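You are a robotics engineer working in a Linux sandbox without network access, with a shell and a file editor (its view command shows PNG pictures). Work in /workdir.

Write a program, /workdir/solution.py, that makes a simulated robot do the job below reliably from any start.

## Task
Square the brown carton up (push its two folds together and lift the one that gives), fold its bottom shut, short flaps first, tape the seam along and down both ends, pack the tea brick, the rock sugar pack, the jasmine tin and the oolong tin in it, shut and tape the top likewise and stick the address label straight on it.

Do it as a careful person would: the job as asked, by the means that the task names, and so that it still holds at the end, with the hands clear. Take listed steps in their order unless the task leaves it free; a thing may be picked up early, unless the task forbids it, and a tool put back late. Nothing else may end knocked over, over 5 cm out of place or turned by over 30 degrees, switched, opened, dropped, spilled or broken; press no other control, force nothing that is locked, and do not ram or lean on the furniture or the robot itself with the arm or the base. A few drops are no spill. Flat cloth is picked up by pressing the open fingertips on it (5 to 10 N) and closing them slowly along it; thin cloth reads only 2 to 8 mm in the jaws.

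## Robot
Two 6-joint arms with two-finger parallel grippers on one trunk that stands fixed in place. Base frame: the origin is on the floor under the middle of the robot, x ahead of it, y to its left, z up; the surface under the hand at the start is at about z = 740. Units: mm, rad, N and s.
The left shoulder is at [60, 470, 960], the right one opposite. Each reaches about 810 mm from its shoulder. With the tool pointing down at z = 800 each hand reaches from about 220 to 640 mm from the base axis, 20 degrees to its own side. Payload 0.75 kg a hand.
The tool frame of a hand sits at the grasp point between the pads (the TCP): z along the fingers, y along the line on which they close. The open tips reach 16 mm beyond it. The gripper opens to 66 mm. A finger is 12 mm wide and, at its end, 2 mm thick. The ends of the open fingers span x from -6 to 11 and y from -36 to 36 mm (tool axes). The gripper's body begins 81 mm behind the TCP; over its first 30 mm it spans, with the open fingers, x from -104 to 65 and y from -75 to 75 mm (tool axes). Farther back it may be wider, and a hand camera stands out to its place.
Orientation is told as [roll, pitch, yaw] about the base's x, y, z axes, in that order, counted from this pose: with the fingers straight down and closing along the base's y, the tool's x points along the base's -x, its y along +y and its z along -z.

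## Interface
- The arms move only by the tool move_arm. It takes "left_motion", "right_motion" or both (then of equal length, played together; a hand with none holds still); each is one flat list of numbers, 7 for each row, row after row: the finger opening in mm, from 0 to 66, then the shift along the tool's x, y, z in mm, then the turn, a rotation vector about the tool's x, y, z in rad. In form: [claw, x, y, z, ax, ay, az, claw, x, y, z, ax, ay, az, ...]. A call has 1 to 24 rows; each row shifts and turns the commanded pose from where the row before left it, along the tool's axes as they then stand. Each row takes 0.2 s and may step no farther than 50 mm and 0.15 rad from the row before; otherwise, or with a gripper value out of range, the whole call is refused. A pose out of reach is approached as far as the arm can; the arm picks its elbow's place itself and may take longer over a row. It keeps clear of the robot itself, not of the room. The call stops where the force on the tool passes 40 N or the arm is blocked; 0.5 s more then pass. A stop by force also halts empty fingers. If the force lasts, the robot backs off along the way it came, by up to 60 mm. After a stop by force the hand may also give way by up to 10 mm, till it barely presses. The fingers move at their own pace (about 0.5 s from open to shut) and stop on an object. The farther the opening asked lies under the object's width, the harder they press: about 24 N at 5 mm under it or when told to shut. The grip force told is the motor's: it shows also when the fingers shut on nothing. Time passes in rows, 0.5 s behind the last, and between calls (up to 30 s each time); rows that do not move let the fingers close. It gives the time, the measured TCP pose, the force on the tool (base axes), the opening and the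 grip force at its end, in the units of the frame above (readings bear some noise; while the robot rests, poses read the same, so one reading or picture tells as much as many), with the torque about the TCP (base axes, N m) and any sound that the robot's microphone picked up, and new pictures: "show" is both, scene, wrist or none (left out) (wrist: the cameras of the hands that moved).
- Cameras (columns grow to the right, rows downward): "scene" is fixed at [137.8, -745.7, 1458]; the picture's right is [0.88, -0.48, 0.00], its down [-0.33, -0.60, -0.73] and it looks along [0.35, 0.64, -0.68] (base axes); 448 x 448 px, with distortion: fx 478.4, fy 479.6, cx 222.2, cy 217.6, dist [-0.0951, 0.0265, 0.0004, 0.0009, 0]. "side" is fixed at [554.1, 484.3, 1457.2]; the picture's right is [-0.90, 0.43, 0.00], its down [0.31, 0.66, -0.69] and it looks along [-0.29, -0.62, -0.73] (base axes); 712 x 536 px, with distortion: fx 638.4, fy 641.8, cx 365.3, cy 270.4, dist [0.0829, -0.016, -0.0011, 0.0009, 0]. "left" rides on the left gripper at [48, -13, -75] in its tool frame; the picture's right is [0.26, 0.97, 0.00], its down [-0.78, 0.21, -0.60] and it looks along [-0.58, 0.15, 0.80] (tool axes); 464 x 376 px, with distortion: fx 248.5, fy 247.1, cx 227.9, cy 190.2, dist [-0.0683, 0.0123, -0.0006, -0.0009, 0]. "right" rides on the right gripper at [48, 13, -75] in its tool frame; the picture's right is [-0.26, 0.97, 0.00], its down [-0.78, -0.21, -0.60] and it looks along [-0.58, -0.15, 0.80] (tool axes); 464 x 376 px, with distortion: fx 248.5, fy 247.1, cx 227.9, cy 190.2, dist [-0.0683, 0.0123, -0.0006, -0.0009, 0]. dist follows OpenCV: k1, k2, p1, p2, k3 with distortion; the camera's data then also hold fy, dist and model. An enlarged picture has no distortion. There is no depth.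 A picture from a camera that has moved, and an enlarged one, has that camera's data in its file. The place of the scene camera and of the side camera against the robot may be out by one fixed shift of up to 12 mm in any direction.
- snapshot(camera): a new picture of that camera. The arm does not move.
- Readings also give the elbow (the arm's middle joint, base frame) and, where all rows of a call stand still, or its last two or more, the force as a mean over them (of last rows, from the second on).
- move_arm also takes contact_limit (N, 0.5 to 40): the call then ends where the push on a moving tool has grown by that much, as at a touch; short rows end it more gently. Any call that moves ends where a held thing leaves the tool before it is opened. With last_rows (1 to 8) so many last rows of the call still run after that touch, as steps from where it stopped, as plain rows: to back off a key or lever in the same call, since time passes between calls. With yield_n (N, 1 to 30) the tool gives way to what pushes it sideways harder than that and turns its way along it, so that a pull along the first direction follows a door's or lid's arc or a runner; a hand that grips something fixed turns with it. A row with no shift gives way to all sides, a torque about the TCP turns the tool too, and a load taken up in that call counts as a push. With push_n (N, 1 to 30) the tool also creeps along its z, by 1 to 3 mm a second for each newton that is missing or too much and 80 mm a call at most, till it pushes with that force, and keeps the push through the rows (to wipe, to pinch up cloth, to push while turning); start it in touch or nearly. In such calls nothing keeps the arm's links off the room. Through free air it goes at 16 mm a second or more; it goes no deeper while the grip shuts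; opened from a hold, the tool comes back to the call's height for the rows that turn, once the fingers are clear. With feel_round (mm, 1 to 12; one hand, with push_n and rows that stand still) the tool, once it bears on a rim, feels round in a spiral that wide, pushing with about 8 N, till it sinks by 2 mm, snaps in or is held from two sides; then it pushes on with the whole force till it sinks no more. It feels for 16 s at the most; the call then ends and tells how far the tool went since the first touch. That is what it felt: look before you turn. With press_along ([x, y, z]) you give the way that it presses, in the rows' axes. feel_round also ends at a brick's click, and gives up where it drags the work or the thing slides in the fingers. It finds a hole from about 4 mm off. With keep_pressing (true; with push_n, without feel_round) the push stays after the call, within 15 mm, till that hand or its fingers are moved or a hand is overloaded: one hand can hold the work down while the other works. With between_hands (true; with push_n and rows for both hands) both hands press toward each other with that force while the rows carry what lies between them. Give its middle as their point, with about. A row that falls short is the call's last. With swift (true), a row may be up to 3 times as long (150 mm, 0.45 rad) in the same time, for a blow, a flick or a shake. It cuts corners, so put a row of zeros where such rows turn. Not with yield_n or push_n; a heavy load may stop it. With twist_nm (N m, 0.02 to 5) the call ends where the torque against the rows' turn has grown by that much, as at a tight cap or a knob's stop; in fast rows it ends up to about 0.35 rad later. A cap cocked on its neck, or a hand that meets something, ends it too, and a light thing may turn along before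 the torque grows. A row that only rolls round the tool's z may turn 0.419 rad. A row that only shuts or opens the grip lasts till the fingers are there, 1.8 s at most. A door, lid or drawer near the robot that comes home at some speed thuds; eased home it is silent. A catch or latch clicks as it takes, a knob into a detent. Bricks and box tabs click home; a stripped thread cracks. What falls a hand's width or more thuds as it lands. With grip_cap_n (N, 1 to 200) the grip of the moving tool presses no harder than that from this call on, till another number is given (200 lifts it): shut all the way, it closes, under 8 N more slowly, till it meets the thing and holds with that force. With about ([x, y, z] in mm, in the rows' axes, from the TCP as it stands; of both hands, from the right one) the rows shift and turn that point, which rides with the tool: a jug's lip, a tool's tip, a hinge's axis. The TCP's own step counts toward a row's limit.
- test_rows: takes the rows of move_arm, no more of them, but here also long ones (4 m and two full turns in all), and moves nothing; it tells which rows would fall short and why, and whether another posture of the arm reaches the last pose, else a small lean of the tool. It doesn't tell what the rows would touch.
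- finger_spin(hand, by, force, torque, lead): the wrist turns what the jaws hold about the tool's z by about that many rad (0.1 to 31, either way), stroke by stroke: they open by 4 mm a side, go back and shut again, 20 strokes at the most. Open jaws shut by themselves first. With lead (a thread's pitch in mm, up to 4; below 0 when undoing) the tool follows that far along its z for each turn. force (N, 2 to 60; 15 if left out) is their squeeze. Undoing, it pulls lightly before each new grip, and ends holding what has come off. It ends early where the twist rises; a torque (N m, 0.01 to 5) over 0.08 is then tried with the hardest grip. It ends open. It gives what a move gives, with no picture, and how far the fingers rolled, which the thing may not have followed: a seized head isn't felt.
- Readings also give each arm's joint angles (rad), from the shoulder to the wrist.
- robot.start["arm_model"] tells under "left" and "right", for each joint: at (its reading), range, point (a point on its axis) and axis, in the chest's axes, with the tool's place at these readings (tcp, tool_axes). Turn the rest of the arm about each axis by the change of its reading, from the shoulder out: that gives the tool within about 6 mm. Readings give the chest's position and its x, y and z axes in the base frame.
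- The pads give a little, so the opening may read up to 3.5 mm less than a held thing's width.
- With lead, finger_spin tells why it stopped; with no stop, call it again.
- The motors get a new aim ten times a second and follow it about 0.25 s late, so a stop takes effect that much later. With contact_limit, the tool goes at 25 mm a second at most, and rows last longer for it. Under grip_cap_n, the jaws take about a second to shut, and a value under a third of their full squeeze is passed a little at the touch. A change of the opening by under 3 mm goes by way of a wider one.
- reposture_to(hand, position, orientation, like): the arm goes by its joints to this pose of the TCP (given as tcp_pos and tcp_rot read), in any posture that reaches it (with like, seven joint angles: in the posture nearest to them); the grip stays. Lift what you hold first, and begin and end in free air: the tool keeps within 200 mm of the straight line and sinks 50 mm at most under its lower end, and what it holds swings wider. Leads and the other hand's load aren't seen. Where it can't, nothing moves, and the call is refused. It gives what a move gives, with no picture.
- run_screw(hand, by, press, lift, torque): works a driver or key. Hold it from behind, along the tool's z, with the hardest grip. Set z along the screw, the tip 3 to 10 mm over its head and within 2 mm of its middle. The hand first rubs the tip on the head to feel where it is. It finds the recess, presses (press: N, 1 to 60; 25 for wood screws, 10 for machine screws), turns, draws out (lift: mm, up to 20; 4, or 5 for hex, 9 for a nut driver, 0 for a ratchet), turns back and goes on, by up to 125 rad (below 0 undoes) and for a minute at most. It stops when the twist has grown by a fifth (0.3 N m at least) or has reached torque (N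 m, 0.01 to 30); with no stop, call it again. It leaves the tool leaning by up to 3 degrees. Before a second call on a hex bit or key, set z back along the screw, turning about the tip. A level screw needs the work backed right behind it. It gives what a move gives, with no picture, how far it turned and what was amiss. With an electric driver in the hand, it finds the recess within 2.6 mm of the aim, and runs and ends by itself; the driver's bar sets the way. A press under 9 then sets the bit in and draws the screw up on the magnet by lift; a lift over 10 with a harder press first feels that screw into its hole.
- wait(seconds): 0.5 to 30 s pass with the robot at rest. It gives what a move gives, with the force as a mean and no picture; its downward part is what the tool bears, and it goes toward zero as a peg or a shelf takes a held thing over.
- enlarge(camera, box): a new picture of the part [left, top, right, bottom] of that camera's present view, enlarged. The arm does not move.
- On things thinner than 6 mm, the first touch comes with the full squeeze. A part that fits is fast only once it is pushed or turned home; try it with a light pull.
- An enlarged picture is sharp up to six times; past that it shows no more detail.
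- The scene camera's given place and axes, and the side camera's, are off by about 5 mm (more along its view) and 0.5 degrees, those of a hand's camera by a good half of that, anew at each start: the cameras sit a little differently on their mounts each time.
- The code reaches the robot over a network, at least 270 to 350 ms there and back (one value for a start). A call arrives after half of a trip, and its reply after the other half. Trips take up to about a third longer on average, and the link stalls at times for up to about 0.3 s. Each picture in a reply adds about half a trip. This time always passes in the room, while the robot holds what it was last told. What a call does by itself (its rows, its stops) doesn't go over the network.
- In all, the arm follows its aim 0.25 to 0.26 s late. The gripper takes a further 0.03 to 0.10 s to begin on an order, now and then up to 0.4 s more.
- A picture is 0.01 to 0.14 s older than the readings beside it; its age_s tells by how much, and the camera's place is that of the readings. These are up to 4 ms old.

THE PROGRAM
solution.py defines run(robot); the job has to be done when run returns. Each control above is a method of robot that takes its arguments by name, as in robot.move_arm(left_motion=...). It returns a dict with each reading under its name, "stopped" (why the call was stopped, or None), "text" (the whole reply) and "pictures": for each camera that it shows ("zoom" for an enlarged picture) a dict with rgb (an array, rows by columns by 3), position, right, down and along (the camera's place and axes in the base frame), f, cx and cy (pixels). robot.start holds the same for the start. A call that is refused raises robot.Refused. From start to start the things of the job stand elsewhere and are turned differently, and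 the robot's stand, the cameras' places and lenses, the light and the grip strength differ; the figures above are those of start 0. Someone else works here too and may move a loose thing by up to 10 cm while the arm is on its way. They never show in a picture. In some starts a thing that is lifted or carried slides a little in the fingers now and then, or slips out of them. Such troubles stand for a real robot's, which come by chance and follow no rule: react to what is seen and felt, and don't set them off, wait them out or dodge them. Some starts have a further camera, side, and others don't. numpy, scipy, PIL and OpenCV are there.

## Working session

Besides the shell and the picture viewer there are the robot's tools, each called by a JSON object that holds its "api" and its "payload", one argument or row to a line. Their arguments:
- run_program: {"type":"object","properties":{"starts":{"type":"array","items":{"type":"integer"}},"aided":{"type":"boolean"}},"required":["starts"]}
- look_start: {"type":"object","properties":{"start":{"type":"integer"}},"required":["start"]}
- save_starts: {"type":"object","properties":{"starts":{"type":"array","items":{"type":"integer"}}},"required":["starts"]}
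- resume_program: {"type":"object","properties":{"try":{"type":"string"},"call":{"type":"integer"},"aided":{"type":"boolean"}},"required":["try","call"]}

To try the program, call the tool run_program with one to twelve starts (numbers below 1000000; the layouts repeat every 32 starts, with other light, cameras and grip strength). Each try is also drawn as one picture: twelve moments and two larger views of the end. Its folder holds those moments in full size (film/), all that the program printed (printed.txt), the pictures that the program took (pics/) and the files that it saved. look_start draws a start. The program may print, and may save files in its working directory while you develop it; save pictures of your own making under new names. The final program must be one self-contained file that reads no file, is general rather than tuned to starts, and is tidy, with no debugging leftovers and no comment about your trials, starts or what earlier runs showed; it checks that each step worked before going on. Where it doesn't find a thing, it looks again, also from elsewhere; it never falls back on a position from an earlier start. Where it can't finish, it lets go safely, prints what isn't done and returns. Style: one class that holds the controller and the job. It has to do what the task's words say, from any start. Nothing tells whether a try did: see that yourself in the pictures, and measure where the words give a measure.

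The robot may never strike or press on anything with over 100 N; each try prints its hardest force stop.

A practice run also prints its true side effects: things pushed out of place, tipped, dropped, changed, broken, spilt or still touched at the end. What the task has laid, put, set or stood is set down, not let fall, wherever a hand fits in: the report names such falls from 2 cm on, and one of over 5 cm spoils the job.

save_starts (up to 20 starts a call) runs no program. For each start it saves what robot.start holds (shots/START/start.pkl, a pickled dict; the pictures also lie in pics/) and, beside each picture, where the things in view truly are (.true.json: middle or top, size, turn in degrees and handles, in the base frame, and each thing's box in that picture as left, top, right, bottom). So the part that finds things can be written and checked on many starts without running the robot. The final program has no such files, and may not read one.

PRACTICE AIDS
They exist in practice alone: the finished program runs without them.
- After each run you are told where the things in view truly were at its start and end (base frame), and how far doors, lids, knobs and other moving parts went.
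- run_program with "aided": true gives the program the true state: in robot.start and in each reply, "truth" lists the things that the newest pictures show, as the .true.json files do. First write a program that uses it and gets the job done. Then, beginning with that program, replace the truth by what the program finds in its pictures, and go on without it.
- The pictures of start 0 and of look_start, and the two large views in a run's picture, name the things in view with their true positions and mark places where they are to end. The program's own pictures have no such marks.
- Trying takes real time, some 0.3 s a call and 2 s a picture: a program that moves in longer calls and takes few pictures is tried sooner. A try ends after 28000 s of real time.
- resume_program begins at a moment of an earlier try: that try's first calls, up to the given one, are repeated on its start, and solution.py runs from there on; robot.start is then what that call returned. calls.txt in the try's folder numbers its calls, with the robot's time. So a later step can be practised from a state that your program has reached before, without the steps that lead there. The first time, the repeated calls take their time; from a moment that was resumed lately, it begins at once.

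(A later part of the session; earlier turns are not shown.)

```bash
cd /workdir; wc -l src/*; cat build.sh
```

```text
   248 src/a_base.py
   386 src/b_vision.py
   587 src/c_control.py
   189 src/d_square.py
    94 src/e_shut.py
   220 src/f_tape.py
    29 src/g_turn.py
   159 src/h_pack.py
    97 src/i_label.py
    29 src/x_job.py
     4 src/y_run.py
   152 src/z_dev.py
  2194 total
#!/bin/bash
# build.sh [tail.py] : with a tail builds the dev version
cd /workdir
if [ -n "$1" ]; then cat src/[a-x]_*.py src/z_dev.py "$1" > solution.py; echo "DEADLINE = $(( $(date +%s) + 60 * ${2:-50} ))" >> solution.py; else cat src/[a-y]_*.py > solution.py; fi
python3 -c "import ast;ast.parse(open('solution.py').read())"
```

```bash
cd /workdir; cat src/a_base.py
```

```text
"""Makes up a carton, packs it, tapes it and labels it with two arms.

The cameras and the arms are first calibrated against each other on the flat carton. Every later step fits a model of
the thing that it handles to new pictures, acts, and checks the outcome. Lengths are in mm, joint angles in rad and
all other angles in degrees.
"""
from contextlib import suppress
from itertools import product
from types import SimpleNamespace

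import cv2
import numpy as np
from scipy.optimize import least_squares
from scipy.sparse.csgraph import dijkstra
from scipy.spatial.distance import cdist
from scipy.spatial.transform import Rotation

X, Y, Z = np.eye(3)
TABLE = 740.0
HANDS = ('left', 'right')
OTHER = {'left': 'right', 'right': 'left'}


class Trouble(Exception):
    """A step did not go as it should."""


# ---------------------------------------------------------------------------------------------------------- geometry

def unit(v):
    return np.asarray(v, float) / np.linalg.norm(v)


def sin(degrees):
    return np.sin(np.radians(degrees))


def cos(degrees):
    return np.cos(np.radians(degrees))


def heading(degrees):
    return np.array([cos(degrees), sin(degrees), 0.0])


def bearing(v):
    return np.degrees(np.arctan2(v[1], v[0]))


def wrap(angle, period=360.0):
    return (angle + period / 2) % period - period / 2


def rotation(vector):
    return Rotation.from_rotvec(vector).as_matrix()


def rotation_vector(matrix):
    return Rotation.from_matrix(matrix).as_rotvec()


def turn(axis, degrees):
    return rotation(unit(axis) * np.radians(degrees))


def spin(axis, radians):
    """Rotation matrices about the coordinate axis with that index, for an array of angles."""
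    i, j = (axis + 1) % 3, (axis + 2) % 3
    m = np.zeros(np.shape(radians) + (3, 3))
    m[..., axis, axis] = 1
    m[..., i, i] = m[..., j, j] = np.cos(radians)
    m[..., j, i] = np.sin(radians)
    m[..., i, j] = -m[..., j, i]
    return m


def frame(z, x):
    """Axes with that z, and an x as near to the given one as can be."""
    z = unit(z)
    x = unit(x - z * np.dot(x, z))
    return np.column_stack([x, np.cross(z, x), z])


def lean(azimuth, tilt, roll=0.0):
    """Tool axes: the fingers point down, tilted toward the azimuth; without a roll they close level."""
    ahead = heading(azimuth)
    return frame(ahead * sin(tilt) - Z * cos(tilt), -ahead * cos(tilt) - Z * sin(tilt)) @ turn(Z, roll)


def by_tip(point, axes, tip=None):
    """The tool pose that puts a point of the hand (the shut fingertips if none is named) at that place."""
    return point - axes @ (TIP if tip is None else tip), axes


def shifted(pose, by):
    return pose[0] + by, pose[1]


def backed(pose, distance):
    return shifted(pose, -pose[1][:, 2] * distance)


def grid(low, high, counts=(2, 2, 2)):
    lines = [np.linspace(a, b, n) for a, b, n in zip(low, high, counts)]
    return np.stack(np.meshgrid(*lines, indexing='ij'), -1).reshape(-1, len(lines))


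def drum(x, y, radius, low, high):
    return np.array([heading(a) * radius + [x, y, z] for a in range(0, 360, 18) for z in (low, high)])


def placed(points, place):
    """Points of a thing that stands on the table at (x, y, yaw)."""
    return points @ spin(2, np.radians(place[2])).T + [place[0], place[1], TABLE]


def swept(points, places):
    """Those points for each of many places."""
    axes = np.swapaxes(spin(2, np.radians(places[:, 2])), 1, 2)
    return points @ axes + np.c_[places[:, :2], np.full(len(places), TABLE)][:, None]


def block(place, low, high):
    """An obstacle: the box between two corners, given in the axes of a thing at that place."""
    low, high = np.array(low, float), np.array(high, float)
    return placed((low + high) / 2, place), turn(Z, place[2]), (high - low) / 2


def distance_to(box, points):
    centre, axes, half = box
    out = np.abs((points - centre) @ axes) - half
    return np.linalg.norm(np.maximum(out, 0), axis=-1) + np.minimum(out.max(-1), 0)


def hidden(boxes, eyes, points):
    """Whether one of the boxes stands between each eye and each point."""
    behind = np.zeros(np.broadcast(eyes, points).shape[:-1], bool)
    for centre, axes, half in boxes:
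        begin, line = (eyes - centre) @ axes, (points - eyes) @ axes + 1e-9
        ends = (-half - begin) / line, (half - begin) / line
        behind |= np.minimum(*ends).max(-1).clip(0) < np.maximum(*ends).min(-1).clip(None, 1)
    return behind


# ---------------------------------------------------------------------------------------------------------- the arms

SHOULDER = {'left': np.array([60.0, 470.0, 960.0]), 'right': np.array([60.0, -470.0, 960.0])}
MIRROR = {'left': np.array([-1.0, 1, 1, -1, 1, -1]), 'right': np.ones(6)}
UPPER_ARM, FOREARM, HAND_LENGTH, ELBOW_OFFSET = 305.85, 300.0, 199.74, 0.196
JOINT_LOW = np.array([-3.054, -1.815, 0.035, -3.054, -1.833, -3.054])
JOINT_HIGH = np.array([3.054, 1.222, 3.107, 3.054, 2.199, 3.054])
ROBOT_BODY = [block((0, 0, 0), (-200, -650, -300), (168, 650, 93))] + [
    block((60, y, 0), (-75, -75, 90), (75, 75, 240)) for y in (-470, 470)]
JOINT_LEVER = np.array([480.0, 450, 380, 170, 220, 110])        # about how far a joint swings the hand, in mm per rad
STIFFNESS = np.array([78.0, 240, 170, 80, 150, 14])             # of the joints, in N m per rad
FRICTION = np.radians([[0.28, 0.07, 0.33, 0.19, 0.18, 0.4], [0, 1.1, 0.66, 3.2, 0.3, 0]])   # as lag: plain, and by load
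SAG = np.radians([0, 2.03, 1.36, 5.8, 2.2, 0])                  # by load
WIDE = 66.0
TIP_EDGE = np.array([8.0, 0, 16])                               # of the fingertips, on the camera's side
FLAT_PLACE = np.array([390.0, -250, -84])
WORK_PLACES = [((400, -170, 110), (370, -250), (430, -150)),    # for the bottom and the top: the best, and its bounds
               ((400, -205, 110), (390, -225), (420, -175))]
DOWN, TIP = np.diag([-1.0, 1, -1]), np.array([2.5, 0, 16])
EMPTY = SimpleNamespace(name=None, points=np.zeros((0, 3)), tip=TIP, middle=TIP, weight=0.0)    # a hand's load
HELD_LABEL = SimpleNamespace(**{**vars(EMPTY), 'points': grid((-70, -45, 16), (70, 45, 110))})
PARKED = {'left': np.array([0.72, -0.11, 1.63, 0.33, 1.12, -1.22]),
          'right': np.array([-0.17, -0.59, 2.1, 0.54, 1.53, -1.25])}
CROSSING = np.array([-0.35, 0.1, 1.6, -1.57, 0.45, 1.57])       # where the right wrist bends over with the tool level
HAND_CAMERA = {hand: (np.array([48.0, 13 * side, -75]), np.array([-0.29, -0.08 * side, 0.95]))
               for hand, side in (('left', -1), ('right', 1))}  # its place, and a ray that passes ahead of the fingers
ARM_SPREAD = np.r_[np.radians([1, 0.6, 0.5, 3, 3, 3]), [10] * 3, [3] * 3, np.radians([0.4] * 3)]
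FIXED_SPREAD = np.r_[np.zeros(9), [9] * 3, np.radians([0.6] * 3)]


def forward(hand, joints):
    """TCP, tool axes, elbow and wrist, for one set of joint angles or an array of them."""
    q = np.moveaxis(joints * MIRROR[hand], -1, 0)
    waist = spin(2, q[0])
    elbow = SHOULDER[hand] + (waist @ spin(1, q[1] + ELBOW_OFFSET))[..., 2] * UPPER_ARM
    forearm = waist @ spin(1, q[1] + q[2])
    wrist = elbow + forearm[..., 2] * FOREARM
    axes = forearm @ spin(2, q[3]) @ spin(1, q[4]) @ spin(2, q[5])
    return wrist + axes[..., 2] * HAND_LENGTH, axes, elbow, wrist


def inverse(hand, position, axes, flipped=False):
    """Joint angles for tool poses, with the elbow up, and how much reach is left."""
    to_wrist = position - axes[..., 2] * HAND_LENGTH - SHOULDER[hand]
    span = np.linalg.norm(to_wrist, axis=-1)
    d = np.minimum(span, UPPER_ARM + FOREARM - 0.05)
    slope = np.arccos(to_wrist[..., 2] / span)
    waist = np.arctan2(to_wrist[..., 1], to_wrist[..., 0])
    shoulder = slope - np.arccos((UPPER_ARM ** 2 + d * d - FOREARM ** 2) / (2 * UPPER_ARM * d)) - ELBOW_OFFSET
    pitch = slope + np.arccos((FOREARM ** 2 + d * d - UPPER_ARM ** 2) / (2 * FOREARM * d))
    m = np.swapaxes(spin(2, waist) @ spin(1, pitch), -1, -2) @ axes
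    s = -1 if flipped else 1
    wrist = (np.arctan2(s * m[..., 1, 2], s * m[..., 0, 2]), s * np.arccos(np.clip(m[..., 2, 2], -1, 1)),
             np.arctan2(s * m[..., 2, 1], -s * m[..., 2, 0]))
    return np.stack([waist, shoulder, pitch - shoulder, *wrist], -1) * MIRROR[hand], UPPER_ARM + FOREARM - span


def hand_points(gap):
    """Points on the fingers, the slide, the two cameras and the motor, in tool axes."""
    fingers = [grid((-3 - 24 * t, gap / 2, 16 - 62 * t), (8 + 11 * t, gap / 2 + 2 + 24 * t, 16 - 62 * t), (2, 2, 1))
               * [1, side, 1] for t in (0, 0.3, 0.65, 1) for side in (-1, 1)]
    return np.vstack(fingers + [grid((-20, -75, -98), (20, 75, -72), (2, 5, 2)),
                                grid((-108, -21, -133), (-65, 21, -93)),
                                grid((62, -24, -92), (62, 24, -72), (1, 2, 2)),
                                grid((-40, -25, -165), (20, 25, -125))])


def arm_spheres(hand, joints, points):
    """Centres and radii that stand for an arm with those points on its tool."""
    tcp, axes, elbow, wrist = forward(hand, joints)
    links = [wrist + axes[..., 2] * 35] + [wrist + (elbow - wrist) * t for t in (0, 0.2, 0.4, 0.6, 0.8, 1)]
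    centres = np.concatenate([tcp[..., None, :] + points @ np.swapaxes(axes, -1, -2), np.stack(links, -2)], -2)
    return centres, np.r_[np.zeros(len(points)), np.full(len(links), 36.0)]


def to_limits(joints):
    return np.minimum(joints - JOINT_LOW, JOINT_HIGH - joints).min(-1)


def joint_room(joints):
    """How far the joints are from their limits and the wrist from standing straight."""
    return np.minimum(to_limits(joints) - 0.04, np.abs(joints[..., 4]) - 0.22)


def gravity_load(hand, joints):
    """A measure of the torque that each joint bears from the arm's own weight."""
    tcp, _, elbow, wrist = forward(hand, joints + np.vstack([np.zeros(6), np.eye(6) * 1e-4]))
    height = (0.5 * tcp + 0.7 * wrist + 0.3 * elbow)[:, 2]
    return (height[1:] - height[0]) * 10


def rows_needed(hand, begin, end):
    positions, axes = forward(hand, np.linspace(begin, end, 13))[:2]
    shifts = np.linalg.norm(np.diff(positions, axis=0), axis=1)
    turns = np.linalg.norm(rotation_vector(np.swapaxes(axes[:-1], 1, 2) @ axes[1:]), axis=1)
    return int(12 * max(shifts.max() / 46, turns.max() / 0.14)) + 1


def spread_out(candidates, count):
    """That many postures that differ as much as can be, in an order with short ways between them."""
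    chosen = [np.median(candidates, 0)]
    for _ in range(count):
        chosen.append(candidates[cdist(candidates * JOINT_LEVER, chosen * JOINT_LEVER).min(1).argmax()])
    return sorted(chosen[1:], key=lambda joints: joints[5])
```

```bash
cd /workdir; cat src/b_vision.py
```

```text
# -------------------------------------------------------------------------------------------- shapes of the things
# A shape is a list of convex parts, each given by its corners.

HALF_LONG, HALF_WIDE, FLAP, BOARD = 111.5, 81.5, 80.0, 3.0      # the carton: to the middle of its walls; its card
END = HALF_LONG + BOARD / 2                                     # from its middle to the outside of an end wall
HINGE_SHORT, HINGE_LONG = 47.0, 50.5                            # from the middle of the walls to the flaps' hinges
GOODS = {'tea brick': (85, 52, 26), 'rock sugar pack': (75, 50, 36),
         'jasmine tin': (54, 54, 40), 'oolong tin': (54, 54, 40)}
SLOTS = {'tea brick': (37, -25, -41, 27), 'rock sugar pack': (-41, 28, 139, 30),    # in the carton: x, y, yaw, and the
         'jasmine tin': (-68, -35, -137, 38), 'oolong tin': (68, 35, 43, 38)}       # tilt at which the hand fits in
LABEL_HEIGHT, LABEL_SPOT, BOARD_LEAN = 75.0, np.array([0.0, -38, 0]), 28.0
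GUN_GRIP, GUN_NOSE, ON_GUN, ROLLER = np.array([55.0, 0, 25]), np.array([247.0, -33.5, 0]), np.diag([1.0, -1, -1]), 12.0
GUN_STANDS = ((500, -600), (470, -640), (540, -640), (480, -550), (540, -570))     # where the gun is stood on its nose
SPRUNG, SHUT = [88, 88, 52, 52], [90] * 4                       # the flaps: folded and let go, and held down


def flat_shape():
    """The flat carton; x runs from the fold that stays to the one that gives."""
    parts = []
    for x, z, half, hinge, slope in ((-80, 1.5, 110, HINGE_LONG, 0), (110, 4.75, 80, HINGE_SHORT, -2),
                                     (-110, 8, 80, HINGE_SHORT, -2), (80, 11, 110, HINGE_LONG, 0)):
        panels = [grid((-half, -hinge, -1.5), (half, hinge, 1.5))]
        panels += [grid((3.7 - half, side * hinge, -1.5), (half - 3.7, side * (hinge + FLAP), 1.5)) for side in (-1, 1)]
        parts += [panel @ turn(Y, slope).T + [x, 0, z] for panel in panels]
    return parts


def tube_shape(upper, lower, shear=0.0):
    """The squared carton about the middle of its walls, with x along its length and z up its walls.

    The flaps' angles run from 0 (open) to 90 (shut), in the order +x, -x, +y, -y.
    """
    parts = []
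    for k, (out, reach, half, hinge) in enumerate(((X, HALF_LONG, 80, HINGE_SHORT), (-X, HALF_LONG, 80, HINGE_SHORT),
                                                   (Y, HALF_WIDE, 110, HINGE_LONG), (-Y, HALF_WIDE, 110, HINGE_LONG))):
        along = np.cross(Z, out)
        parts.append(grid((-1.5, -half, -hinge), (1.5, half, hinge)) @ [out, along, Z] + out * reach)
        for up, angle in ((Z, upper[k]), (-Z, lower[k])):
            axes = [out * cos(angle) + up * sin(angle), along, up * cos(angle) - out * sin(angle)]
            parts.append(grid((-1.5, 3.7 - half, 0), (1.5, half - 3.7, FLAP)) @ axes + out * reach + up * hinge)
    return [part @ [X, X * sin(shear) + Y * cos(shear), Z] for part in parts]


def ring(half_x, half_y, z):
    return np.array([p for p in grid((-1, -1, 0), (1, 1, 0), (5, 5, 1)) if abs(p).max() == 1]) * (half_x, half_y, 0) + Z * z


def goods_model(name, length, width, height):
    """One of the goods as it rests with those measures."""
    low, high = (-length / 2, -width / 2, 0), (length / 2, width / 2, height)
    part = grid(low, high)
    points = grid((9 - length / 2, 9 - width / 2, height), (length / 2 - 9, width / 2 - 9, height), (4, 3, 1))
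    if length == width:
        part, points = drum(0, 0, width / 2, 0, height), drum(0, 0, 19, height * 0.6, height)[::3]
    elif length == height:
        part, points = drum(0, 0, height / 2, -width / 2, width / 2) @ turn(X, 90) + Z * height / 2, points * 0.8
    return SimpleNamespace(parts=[part], boxes=[(low, high)], colour=name, points=points, around=None,
                           yaws=[0] if length == width else range(0, 180, 20), inside='lit', outside=('table', 'dark'),
                           tip=np.zeros(3), middle=Z * height / 2, weight=0.8, round=length == width,
                           length=length, width=width, height=height)


def goods_models(name):
    """One of the goods as it stands, and as it may lie after a fall."""
    a, b, c = GOODS[name]
    return [goods_model(name, *size) for size in dict.fromkeys(((a, b, c), (a, c, b), (b, c, a)))]


def gun_model(origin, axes, grip, boxes):
    """The tape gun at rest with its own axes so; their x runs from the middle of its handle to its nose."""
    parts = [drum(130, 26, 54, 5, 53), grid((-60, -10, 15), (70, 10, 43))]
    red = np.vstack([grid((-50, 0, 36), (60, 0, 36), (10, 1, 1)), drum(130, 26, 25, 53, 53)[::7]])
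    return SimpleNamespace(parts=[origin + part @ axes.T for part in parts], boxes=boxes, colour='red',
                           points=origin + red @ axes.T, around=None, yaws=range(0, 360, 15), inside='lit',
                           outside=('table',), tip=np.array([235.0, -33.5, 29]), middle=np.array([115.0, 10, 26]),
                           weight=4.0, grip=grip)


def alike(model, place):
    """The places in which one of the goods looks as it does in this one."""
    return place + Z * np.arange(0, 360, 20 if model.round else 180)[:, None]


def gripping(model, place, tilt, roll=0):
    """Tool poses for one of the goods at that place: coming up to it, on it, and lifting it."""
    pose = placed(Z * min(model.height - 4, 45 + model.height / 4), place), lean(place[2], tilt, roll)
    return [backed(pose, 70), backed(pose, 38), pose, shifted(pose, Z * 32), shifted(pose, Z * 65)]


def hanging_label(tip):
    """The label as it droops toward -x from fingertips at that point."""
    steps = [(-25 * cos(pitch), 0, -25 * sin(pitch)) for pitch in (17, 30, 36, 37)]
    joints = np.cumsum([tip - np.array(steps[0]) / 2] + steps, 0)
    return [np.vstack([joints[k:k + 2] + Y * side for side in (-35, 35)]) for k in range(4)]


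def gun_axes(angle):
    """The hanging tape gun in the carton's axes; its nose points down at 180 and toward -x at 90."""
    return np.column_stack([Z * cos(angle) - X * sin(angle), Z * sin(angle) + X * cos(angle), Y])


def board_face(up, across):
    return [[u * sin(BOARD_LEAN), a, u * cos(BOARD_LEAN)] for u in up for a in across]


# What the things look like, first as they stand and then as they may lie after a fall. The label's x runs from its free
# end to the feeder, and the instruction board's from the middle of its foot to its back.
GUN_FLAT = gun_model(np.zeros(3), np.eye(3), GUN_GRIP,
                     [((-60, -11, 0), (76, 11, 44)), ((76, -30, 0), (186, 81, 58)), ((186, -46, 0), (248, 0, 56))])
GUN_ON_EDGE = gun_model(np.array([0, -29, 32]), turn(Y, -21) @ turn(X, -90), np.array([131, -2, 92]),
                        [((-60, -15, 0), (76, 15, 70)), ((76, -29, 0), (185, 29, 130)), ((185, -29, 90), (232, 29, 162))])
MODELS = {
    'tape gun': [GUN_FLAT, GUN_ON_EDGE],
    'board': [SimpleNamespace(
        parts=[np.array(board_face((0, 297), (-210, 210)))],
        boxes=[((k * 35 - 3, -215, 0), (170, 215, k * 66 + 66)) for k in range(4)],
        colour='white', points=np.array(board_face((14, 100, 190), (-195, -100, 0, 100, 195))),
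        around=np.array(board_face([12], (-232, 232)) + [[-20, y, 0] for y in (-180, -60, 60, 180)]),
        yaws=range(-45, 50, 9), inside='white', outside=('table',))],
    'label': [SimpleNamespace(
        parts=[grid((-50, -35, LABEL_HEIGHT), (50, 35, LABEL_HEIGHT + 0.2))],
        boxes=[((-28, -60, 0), (93, 60, 76)), ((-50, -35, 68), (0, 35, 76))],
        colour='white', points=ring(43, 28, LABEL_HEIGHT), around=ring(63, 48, LABEL_HEIGHT), yaws=range(-90, 90, 15),
        inside='white', outside=('table', 'dark'))],
    **{name: goods_models(name) for name in GOODS}}
REGIONS = {'tape gun': ((200, -780), (660, -60)), 'board': ((520, -600), (840, 100)), 'goods': ((200, -400), (720, 440))}


# ------------------------------------------------------------------------------------------------------------ pictures

PLAIN_TINT = (-0.2, 0.0, 90.0)


def chroma(rgb):
    """Warmth, greenness and brightness of each pixel."""
    r, g, b = np.moveaxis(np.log(cv2.GaussianBlur(rgb, (0, 0), 0.8).astype(np.float32) + 2), -1, 0)
    return r - b, g - (r + b) / 2, np.exp((r + g + b) / 3)


def project(view, points, pose=None):
    position, axes = pose or view.pose
    local = (points - position) @ axes
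    depth = np.maximum(local[..., 2], 5)
    x, y = local[..., 0] / depth, local[..., 1] / depth
    k1, k2, p1, p2 = view.distortion[:4]
    r2 = np.minimum(x * x + y * y, 2.5)
    radial = 1 + k1 * r2 + k2 * r2 * r2
    bent = x * radial + 2 * p1 * x * y + p2 * (r2 + 2 * x * x), y * radial + p1 * (r2 + 2 * y * y) + 2 * p2 * x * y
    return np.stack(bent, -1) * view.focal + view.centre


def sample(image, pixels):
    """The image's values at those pixels; zero outside of it."""
    flat = pixels.reshape(-1, 2).astype(np.float32)
    padded = np.pad(flat, ((0, -len(flat) % 1024), (0, 0))).reshape(-1, 1024, 2)
    values = cv2.remap(image.astype(np.float32, copy=False), padded, None, cv2.INTER_LINEAR)
    return values.reshape(-1, *image.shape[2:])[:len(flat)].reshape(pixels.shape[:-1] + image.shape[2:])


def make_view(picture):
    distortion = picture.get('dist')
    axes = np.column_stack([picture['right'], picture['down'], picture['along']])
    told = np.array(picture['position'], float), Rotation.from_matrix(axes).as_matrix()
    return SimpleNamespace(rgb=picture['rgb'], told=told, pose=told, size=np.array(picture['rgb'].shape[1::-1]),
                           distortion=np.zeros(4) if distortion is None else distortion,
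                           focal=np.array([picture['f'], picture.get('fy') or picture['f']]),
                           centre=np.array([picture['cx'], picture['cy']]) - 0.5)


def table_tint(view):
    """The table's chroma in this picture: that of the coolest part of what lies where the table is."""
    pixels = project(view, grid((290, -700, TABLE), (600, 400, TABLE), (40, 90, 1)))
    values = sample(np.dstack(chroma(view.rgb)), pixels[((pixels > 0) & (pixels < view.size - 1)).all(1)])
    if len(values) < 200:
        return None
    values = values[values[:, 2] >= np.percentile(values[:, 2], 40)]
    return np.median(values[values[:, 0] <= np.percentile(values[:, 0], 35)], 0)


def colour_masks(rgb, tint):
    """Each pixel's warmth, and which pixels may belong to what, judged by their colour against the table's."""
    warm, green, light = chroma(rgb)
    warm, green, light = warm - tint[0], green - tint[1], light / tint[2]
    table = (warm < 0.1) & (np.abs(green) < 0.09) & (light > 0.3)
    grey = (np.abs(warm - 0.25) < 0.17) & (np.abs(green) < 0.09)
    pink = (warm > 0.3) & (green < -0.11)
    glare = (warm > 0.12) & (warm < 0.4) & (light > 0.85)
    return warm, {'table': table,
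                  'coloured': ~table & ~grey & (light > 0.15),
                  'lit': ~table & (light > np.where(grey, 0.8, 0.15)),
                  'dark': grey & (light < 0.8),
                  'white': grey & (light > 1.1),
                  'card': (warm > 0.62) & (warm < 1.12) & (np.abs(green - 0.06) < 0.09) & (light > 0.25),
                  'red': (warm > 0.7) & (green < -0.2),
                  'pink': pink,
                  'not pink': ~pink,
                  'tea brick': (warm > 0.44) & (warm < 0.7) & (np.abs(green - 0.04) < 0.07) & (light > 0.95),
                  'rock sugar pack': (warm > 1.15) & (green > -0.12),
                  'jasmine tin': (green > 0.2) & (warm < 0.65) | (green > 0.09) & glare,
                  'oolong tin': (green < -0.15) & (warm < 0.85) | (green < -0.065) & glare}


def outline(view, parts):
    """Points on a shape's silhouette, as weights of its corners, with their pixels and outward normals."""
    corners = np.vstack(parts)
    local = (corners - view.pose[0]) @ view.pose[1]
    if local[:, 2].min() < 15:
        return np.zeros((0, len(corners))), np.zeros((0, 2)), np.zeros((0, 2))
    plain = (local[:, :2] / local[:, 2:] * view.focal).astype(np.float32)
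    covered = np.zeros(view.size[::-1], np.uint8)
    weights, pixels, normals, first = [], [], [], 0
    for part in parts:
        hull = first + cv2.convexHull(plain[first:first + len(part)], returnPoints=False).ravel()
        ahead = np.roll(hull, -1)
        lengths = np.linalg.norm(plain[ahead] - plain[hull], axis=1)
        counts = np.clip(lengths / 5, 1, 40).astype(int)
        side = np.repeat(np.arange(len(hull)), counts)
        t = np.concatenate([(np.arange(n) + 0.5) / n for n in counts])[:, None]
        begin, end = np.eye(len(corners))[hull[side]], np.eye(len(corners))[ahead[side]]
        mix = begin * (1 - t) + end * t
        here = project(view, mix @ corners)
        tangent = project(view, (mix + 0.01 * (end - begin)) @ corners) - here
        rim = np.clip(np.vstack([here, project(view, part)]), -3000, 3000)
        cv2.fillConvexPoly(covered, cv2.convexHull((rim * 8).astype(np.int32)), 1, shift=3)
        keep = lengths[side] > (3 if len(part) > 8 else 9)
        weights.append(mix[keep])
        pixels.append(here[keep])
        normals.append((tangent[:, ::-1] * [1, -1] / (np.linalg.norm(tangent, axis=1)[:, None] + 1e-9))[keep])
        first += len(part)
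    weights, pixels, normals = np.vstack(weights), np.vstack(pixels), np.vstack(normals)
    if not len(pixels):
        return weights, pixels, normals
    free = ((pixels > 3) & (pixels < view.size - 4)).all(1)
    for step in (1.8, 5):
        free &= sample(covered, pixels + normals * step) < 0.3
    return weights[free], pixels[free], normals[free]


def find_edges(view, pixels, normals, reach, inside, outside):
    """Seeks along each normal for a step from the inside colour to an outside one: where found, and at what pixel."""
    if not len(pixels):
        return np.zeros(0, bool), pixels
    steps = np.arange(-2 * int(reach) - 11, 2 * int(reach) + 12) / 2
    line = pixels[:, None] + normals[:, None] * steps[:, None]
    colour = sample(view.rgb, line)
    within, beyond = sample(view.masks[inside], line), sample(sum(view.masks[name] for name in outside), line)
    middle = np.arange(11, len(steps) - 11)

    def mean(values, low, high):
        return np.mean([values[:, middle + k] for k in range(low, high)], 0)

    contrast = mean(colour, -3, 0) - mean(colour, 1, 4)
    axis = np.array([1, 0, -1]) if inside == 'card' else None
    strength = np.linalg.norm(contrast, axis=2) if axis is None else contrast @ axis
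    strength *= (mean(within, -9, -2) > 0.6) & (mean(beyond, 4, 11) > 0.55)
    best = (strength * (1 - 0.3 * (steps[middle] / (reach + 1)) ** 2)).argmax(1)
    rows = np.arange(len(pixels))
    near = middle[best][:, None] + np.arange(-4, 5)
    slope = colour[rows[:, None], near - 1] - colour[rows[:, None], near + 1]
    weight = np.maximum((slope * (contrast[rows, best][:, None] if axis is None else axis)).sum(2), 0) ** 2 + 1e-9
    return strength[rows, best] > 4, pixels + normals * ((weight * steps[near]).sum(1) / weight.sum(1))[:, None]


def match(view, parts, reach, inside='card', outside=('table',)):
    """The edges in a picture that answer a shape's silhouette, sought that many mm to either side."""
    weights, pixels, normals = outline(view, parts)
    scale = view.focal[0] / np.linalg.norm(np.vstack(parts).mean(0) - view.pose[0])
    found, edges = find_edges(view, pixels, normals, np.clip(reach * scale, 2, 30), inside, outside)
    return SimpleNamespace(view=view, weights=weights[found], edges=edges[found], normals=normals[found], scale=scale,
                           sought=len(pixels))


def misses(edges, corners, pose=None):
    """By how many mm the silhouette misses each edge."""
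    return ((project(edges.view, edges.weights @ corners, pose) - edges.edges) * edges.normals).sum(1) / edges.scale


def fit(views, shape, guess, spread, reaches=(14, 7, 3), **colours):
    """Fits the numbers of a shape to its silhouettes: the numbers, and the share of the outline that agrees."""
    guess, spread = np.array(guess, float), np.array(spread, float)
    change = np.zeros(len(guess))
    for reach in reaches:
        parts = shape(guess + change * spread)
        matches = [match(view, parts, reach, **colours) for view in views]

        def errors(c):
            corners = np.vstack(shape(guess + c * spread))
            return np.concatenate([misses(edges, corners) for edges in matches] + [c])

        result = least_squares(errors, change, loss='cauchy', f_scale=max(1.2, reach / 4), max_nfev=12)
        change = result.x
    agreeing = (np.abs(result.fun[:-len(guess)]) < 2.5).sum()
    return guess + change * spread, agreeing / max(1, sum(edges.sought for edges in matches))


def search(views, colour, points, places, around=None, boxes=()):
    """Of the places (x, y, yaw), the one where a thing's points show its colour best, and how well (up to 1).

    A point that shows the table counts against a place, and so does the colour at the points around the thing.
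    A picture has no say about a place that one of the boxes hides from it.
    """
    points, around = swept(points, places), None if around is None else swept(around, places)
    scores, seen = np.zeros(len(places)), np.full(len(places), 0.5)
    for view in views:
        own = cv2.blur(view.masks[colour].astype(np.float32), (3, 3))
        middles = project(view, points.mean(1))
        here = ((middles > 0) & (middles < view.size)).all(1) & ~hidden(boxes, view.pose[0], points.mean(1))
        if here.any():
            seen += here
            scores[here] += sample(own - view.masks['table'], project(view, points[here])).mean(1)
            if around is not None:
                scores[here] -= sample(own, project(view, around[here])).mean(1)
    best = (scores / np.sqrt(seen)).argmax()
    return places[best], scores[best] / seen[best]


def places_near(place, distance, angle, counts):
    return grid((-distance, -distance, -angle), (distance, distance, angle), counts) + place[:3]


def nudged(pose, change):
    return pose[0] + pose[1] @ change[:3], pose[1] @ rotation(change[3:])


def sight(view, parts):
    """Corrects the pose of a picture's camera, which may be several degrees out, by a carton at a known place."""
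    corners, start = np.vstack(parts), view.pose
    weights, pixels, normals = (a[::2] for a in outline(view, parts))
    if len(pixels) < 20:
        return
    contrast = cv2.blur(view.masks['card'].astype(np.float32) - view.masks['table'], (5, 5))
    shifts, middle, best = grid((-60, -60), (60, 60), (31, 31))[:, None], pixels.mean(0), -np.inf
    for angle in np.radians(np.arange(-9, 10, 3)):
        tried = (pixels - middle) @ spin(2, angle)[:2, :2] + middle + shifts
        score = (sample(contrast, tried - normals * 6) - sample(contrast, tried + normals * 6)).mean(1)
        if score.max() > best:
            best, found = score.max(), tried[score.argmax()]
    edges = SimpleNamespace(view=view, weights=weights, edges=found, normals=normals, scale=1.0)
    change = np.zeros(6)
    for reach, slack in ((18, 1), (9, 10), (5, 15), (3, 15)):
        spread = np.array([slack] * 3 + [0.1] * 3)
        change = spread * least_squares(lambda c: np.r_[misses(edges, corners, nudged(start, c * spread)), c],
                                        change / spread, loss='soft_l1', max_nfev=10).x
        view.pose = nudged(start, change)
        edges = match(view, parts, reach)


def find_flat(views, near=None):
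    """The flat carton's place. Its two ends are told apart by the slots between the flaps of its upper layer."""
    points = grid((-175, -115, 8), (175, 115, 8), (9, 7, 1))
    around = np.array([p for p in grid((-212, -152, 0), (212, 152, 0), (11, 9, 1)) if max(abs(p[:2]) - (200, 140)) > 0])
    places = grid((280, -480, -180), (560, -40, -6), (15, 23, 30)) if near is None else places_near(near, 110, 40, [12] * 3)
    place, score = search(views, 'card', points, places, around)
    place, agreeing = fit(views, lambda v: [placed(part, v) for part in flat_shape()], place, (20, 20, 6), (20, 9, 4))
    if score < 0.15 or agreeing < 0.1:
        raise Trouble('the flat carton is not in view')
    if near is not None:
        return place
    half = grid((-42, 60, 11), (-18, 120, 11), (17, 12, 1)).reshape(17, 12, 3)
    lines, darkness = np.stack([half, half * (1, -1, 1)], 1), []
    for turned in (0, 180):
        light = [sample(view.rgb[..., 0], project(view, placed(lines, place + (0, 0, turned)))) for view in views]
        light = np.median(light, -1) + 5
        darkness.append((1 - light.min(1) / np.median(light, 1)).sum())
    return place + (0, 0, 180 * np.argmax(darkness))


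def find(views, model, places, boxes, expected=None):
    """Seeks a thing at those places and fits its outline there: its place or None, and how well that agrees."""
    place = search(views, model.colour, model.points, places, model.around, boxes)[0]
    finer = places_near(place, 12, 12, (7, 7, 7 if len(model.yaws) > 1 else 1))
    place = search(views, model.colour, model.points, finer, model.around, boxes)[0]
    guesses = [place] + ([] if expected is None else [expected])
    if model.colour in GOODS:
        guesses += [place + Z * yaw for yaw in model.yaws[1:]] + list(places_near(place, 14, 0, (2, 2, 1)))
    best = None, 0.1
    for guess in guesses:
        place, agreeing = fit(views, lambda v: [placed(part, v) for part in model.parts], guess, (10, 10, 10),
                              (12, 7, 4, 2.5), inside=model.inside, outside=model.outside)
        if agreeing > best[1] and search(views, model.colour, model.points, place[None], model.around, boxes)[1] > 0.15:
            best = place, agreeing
        if best[1] > 0.7:
            break
    return best
```

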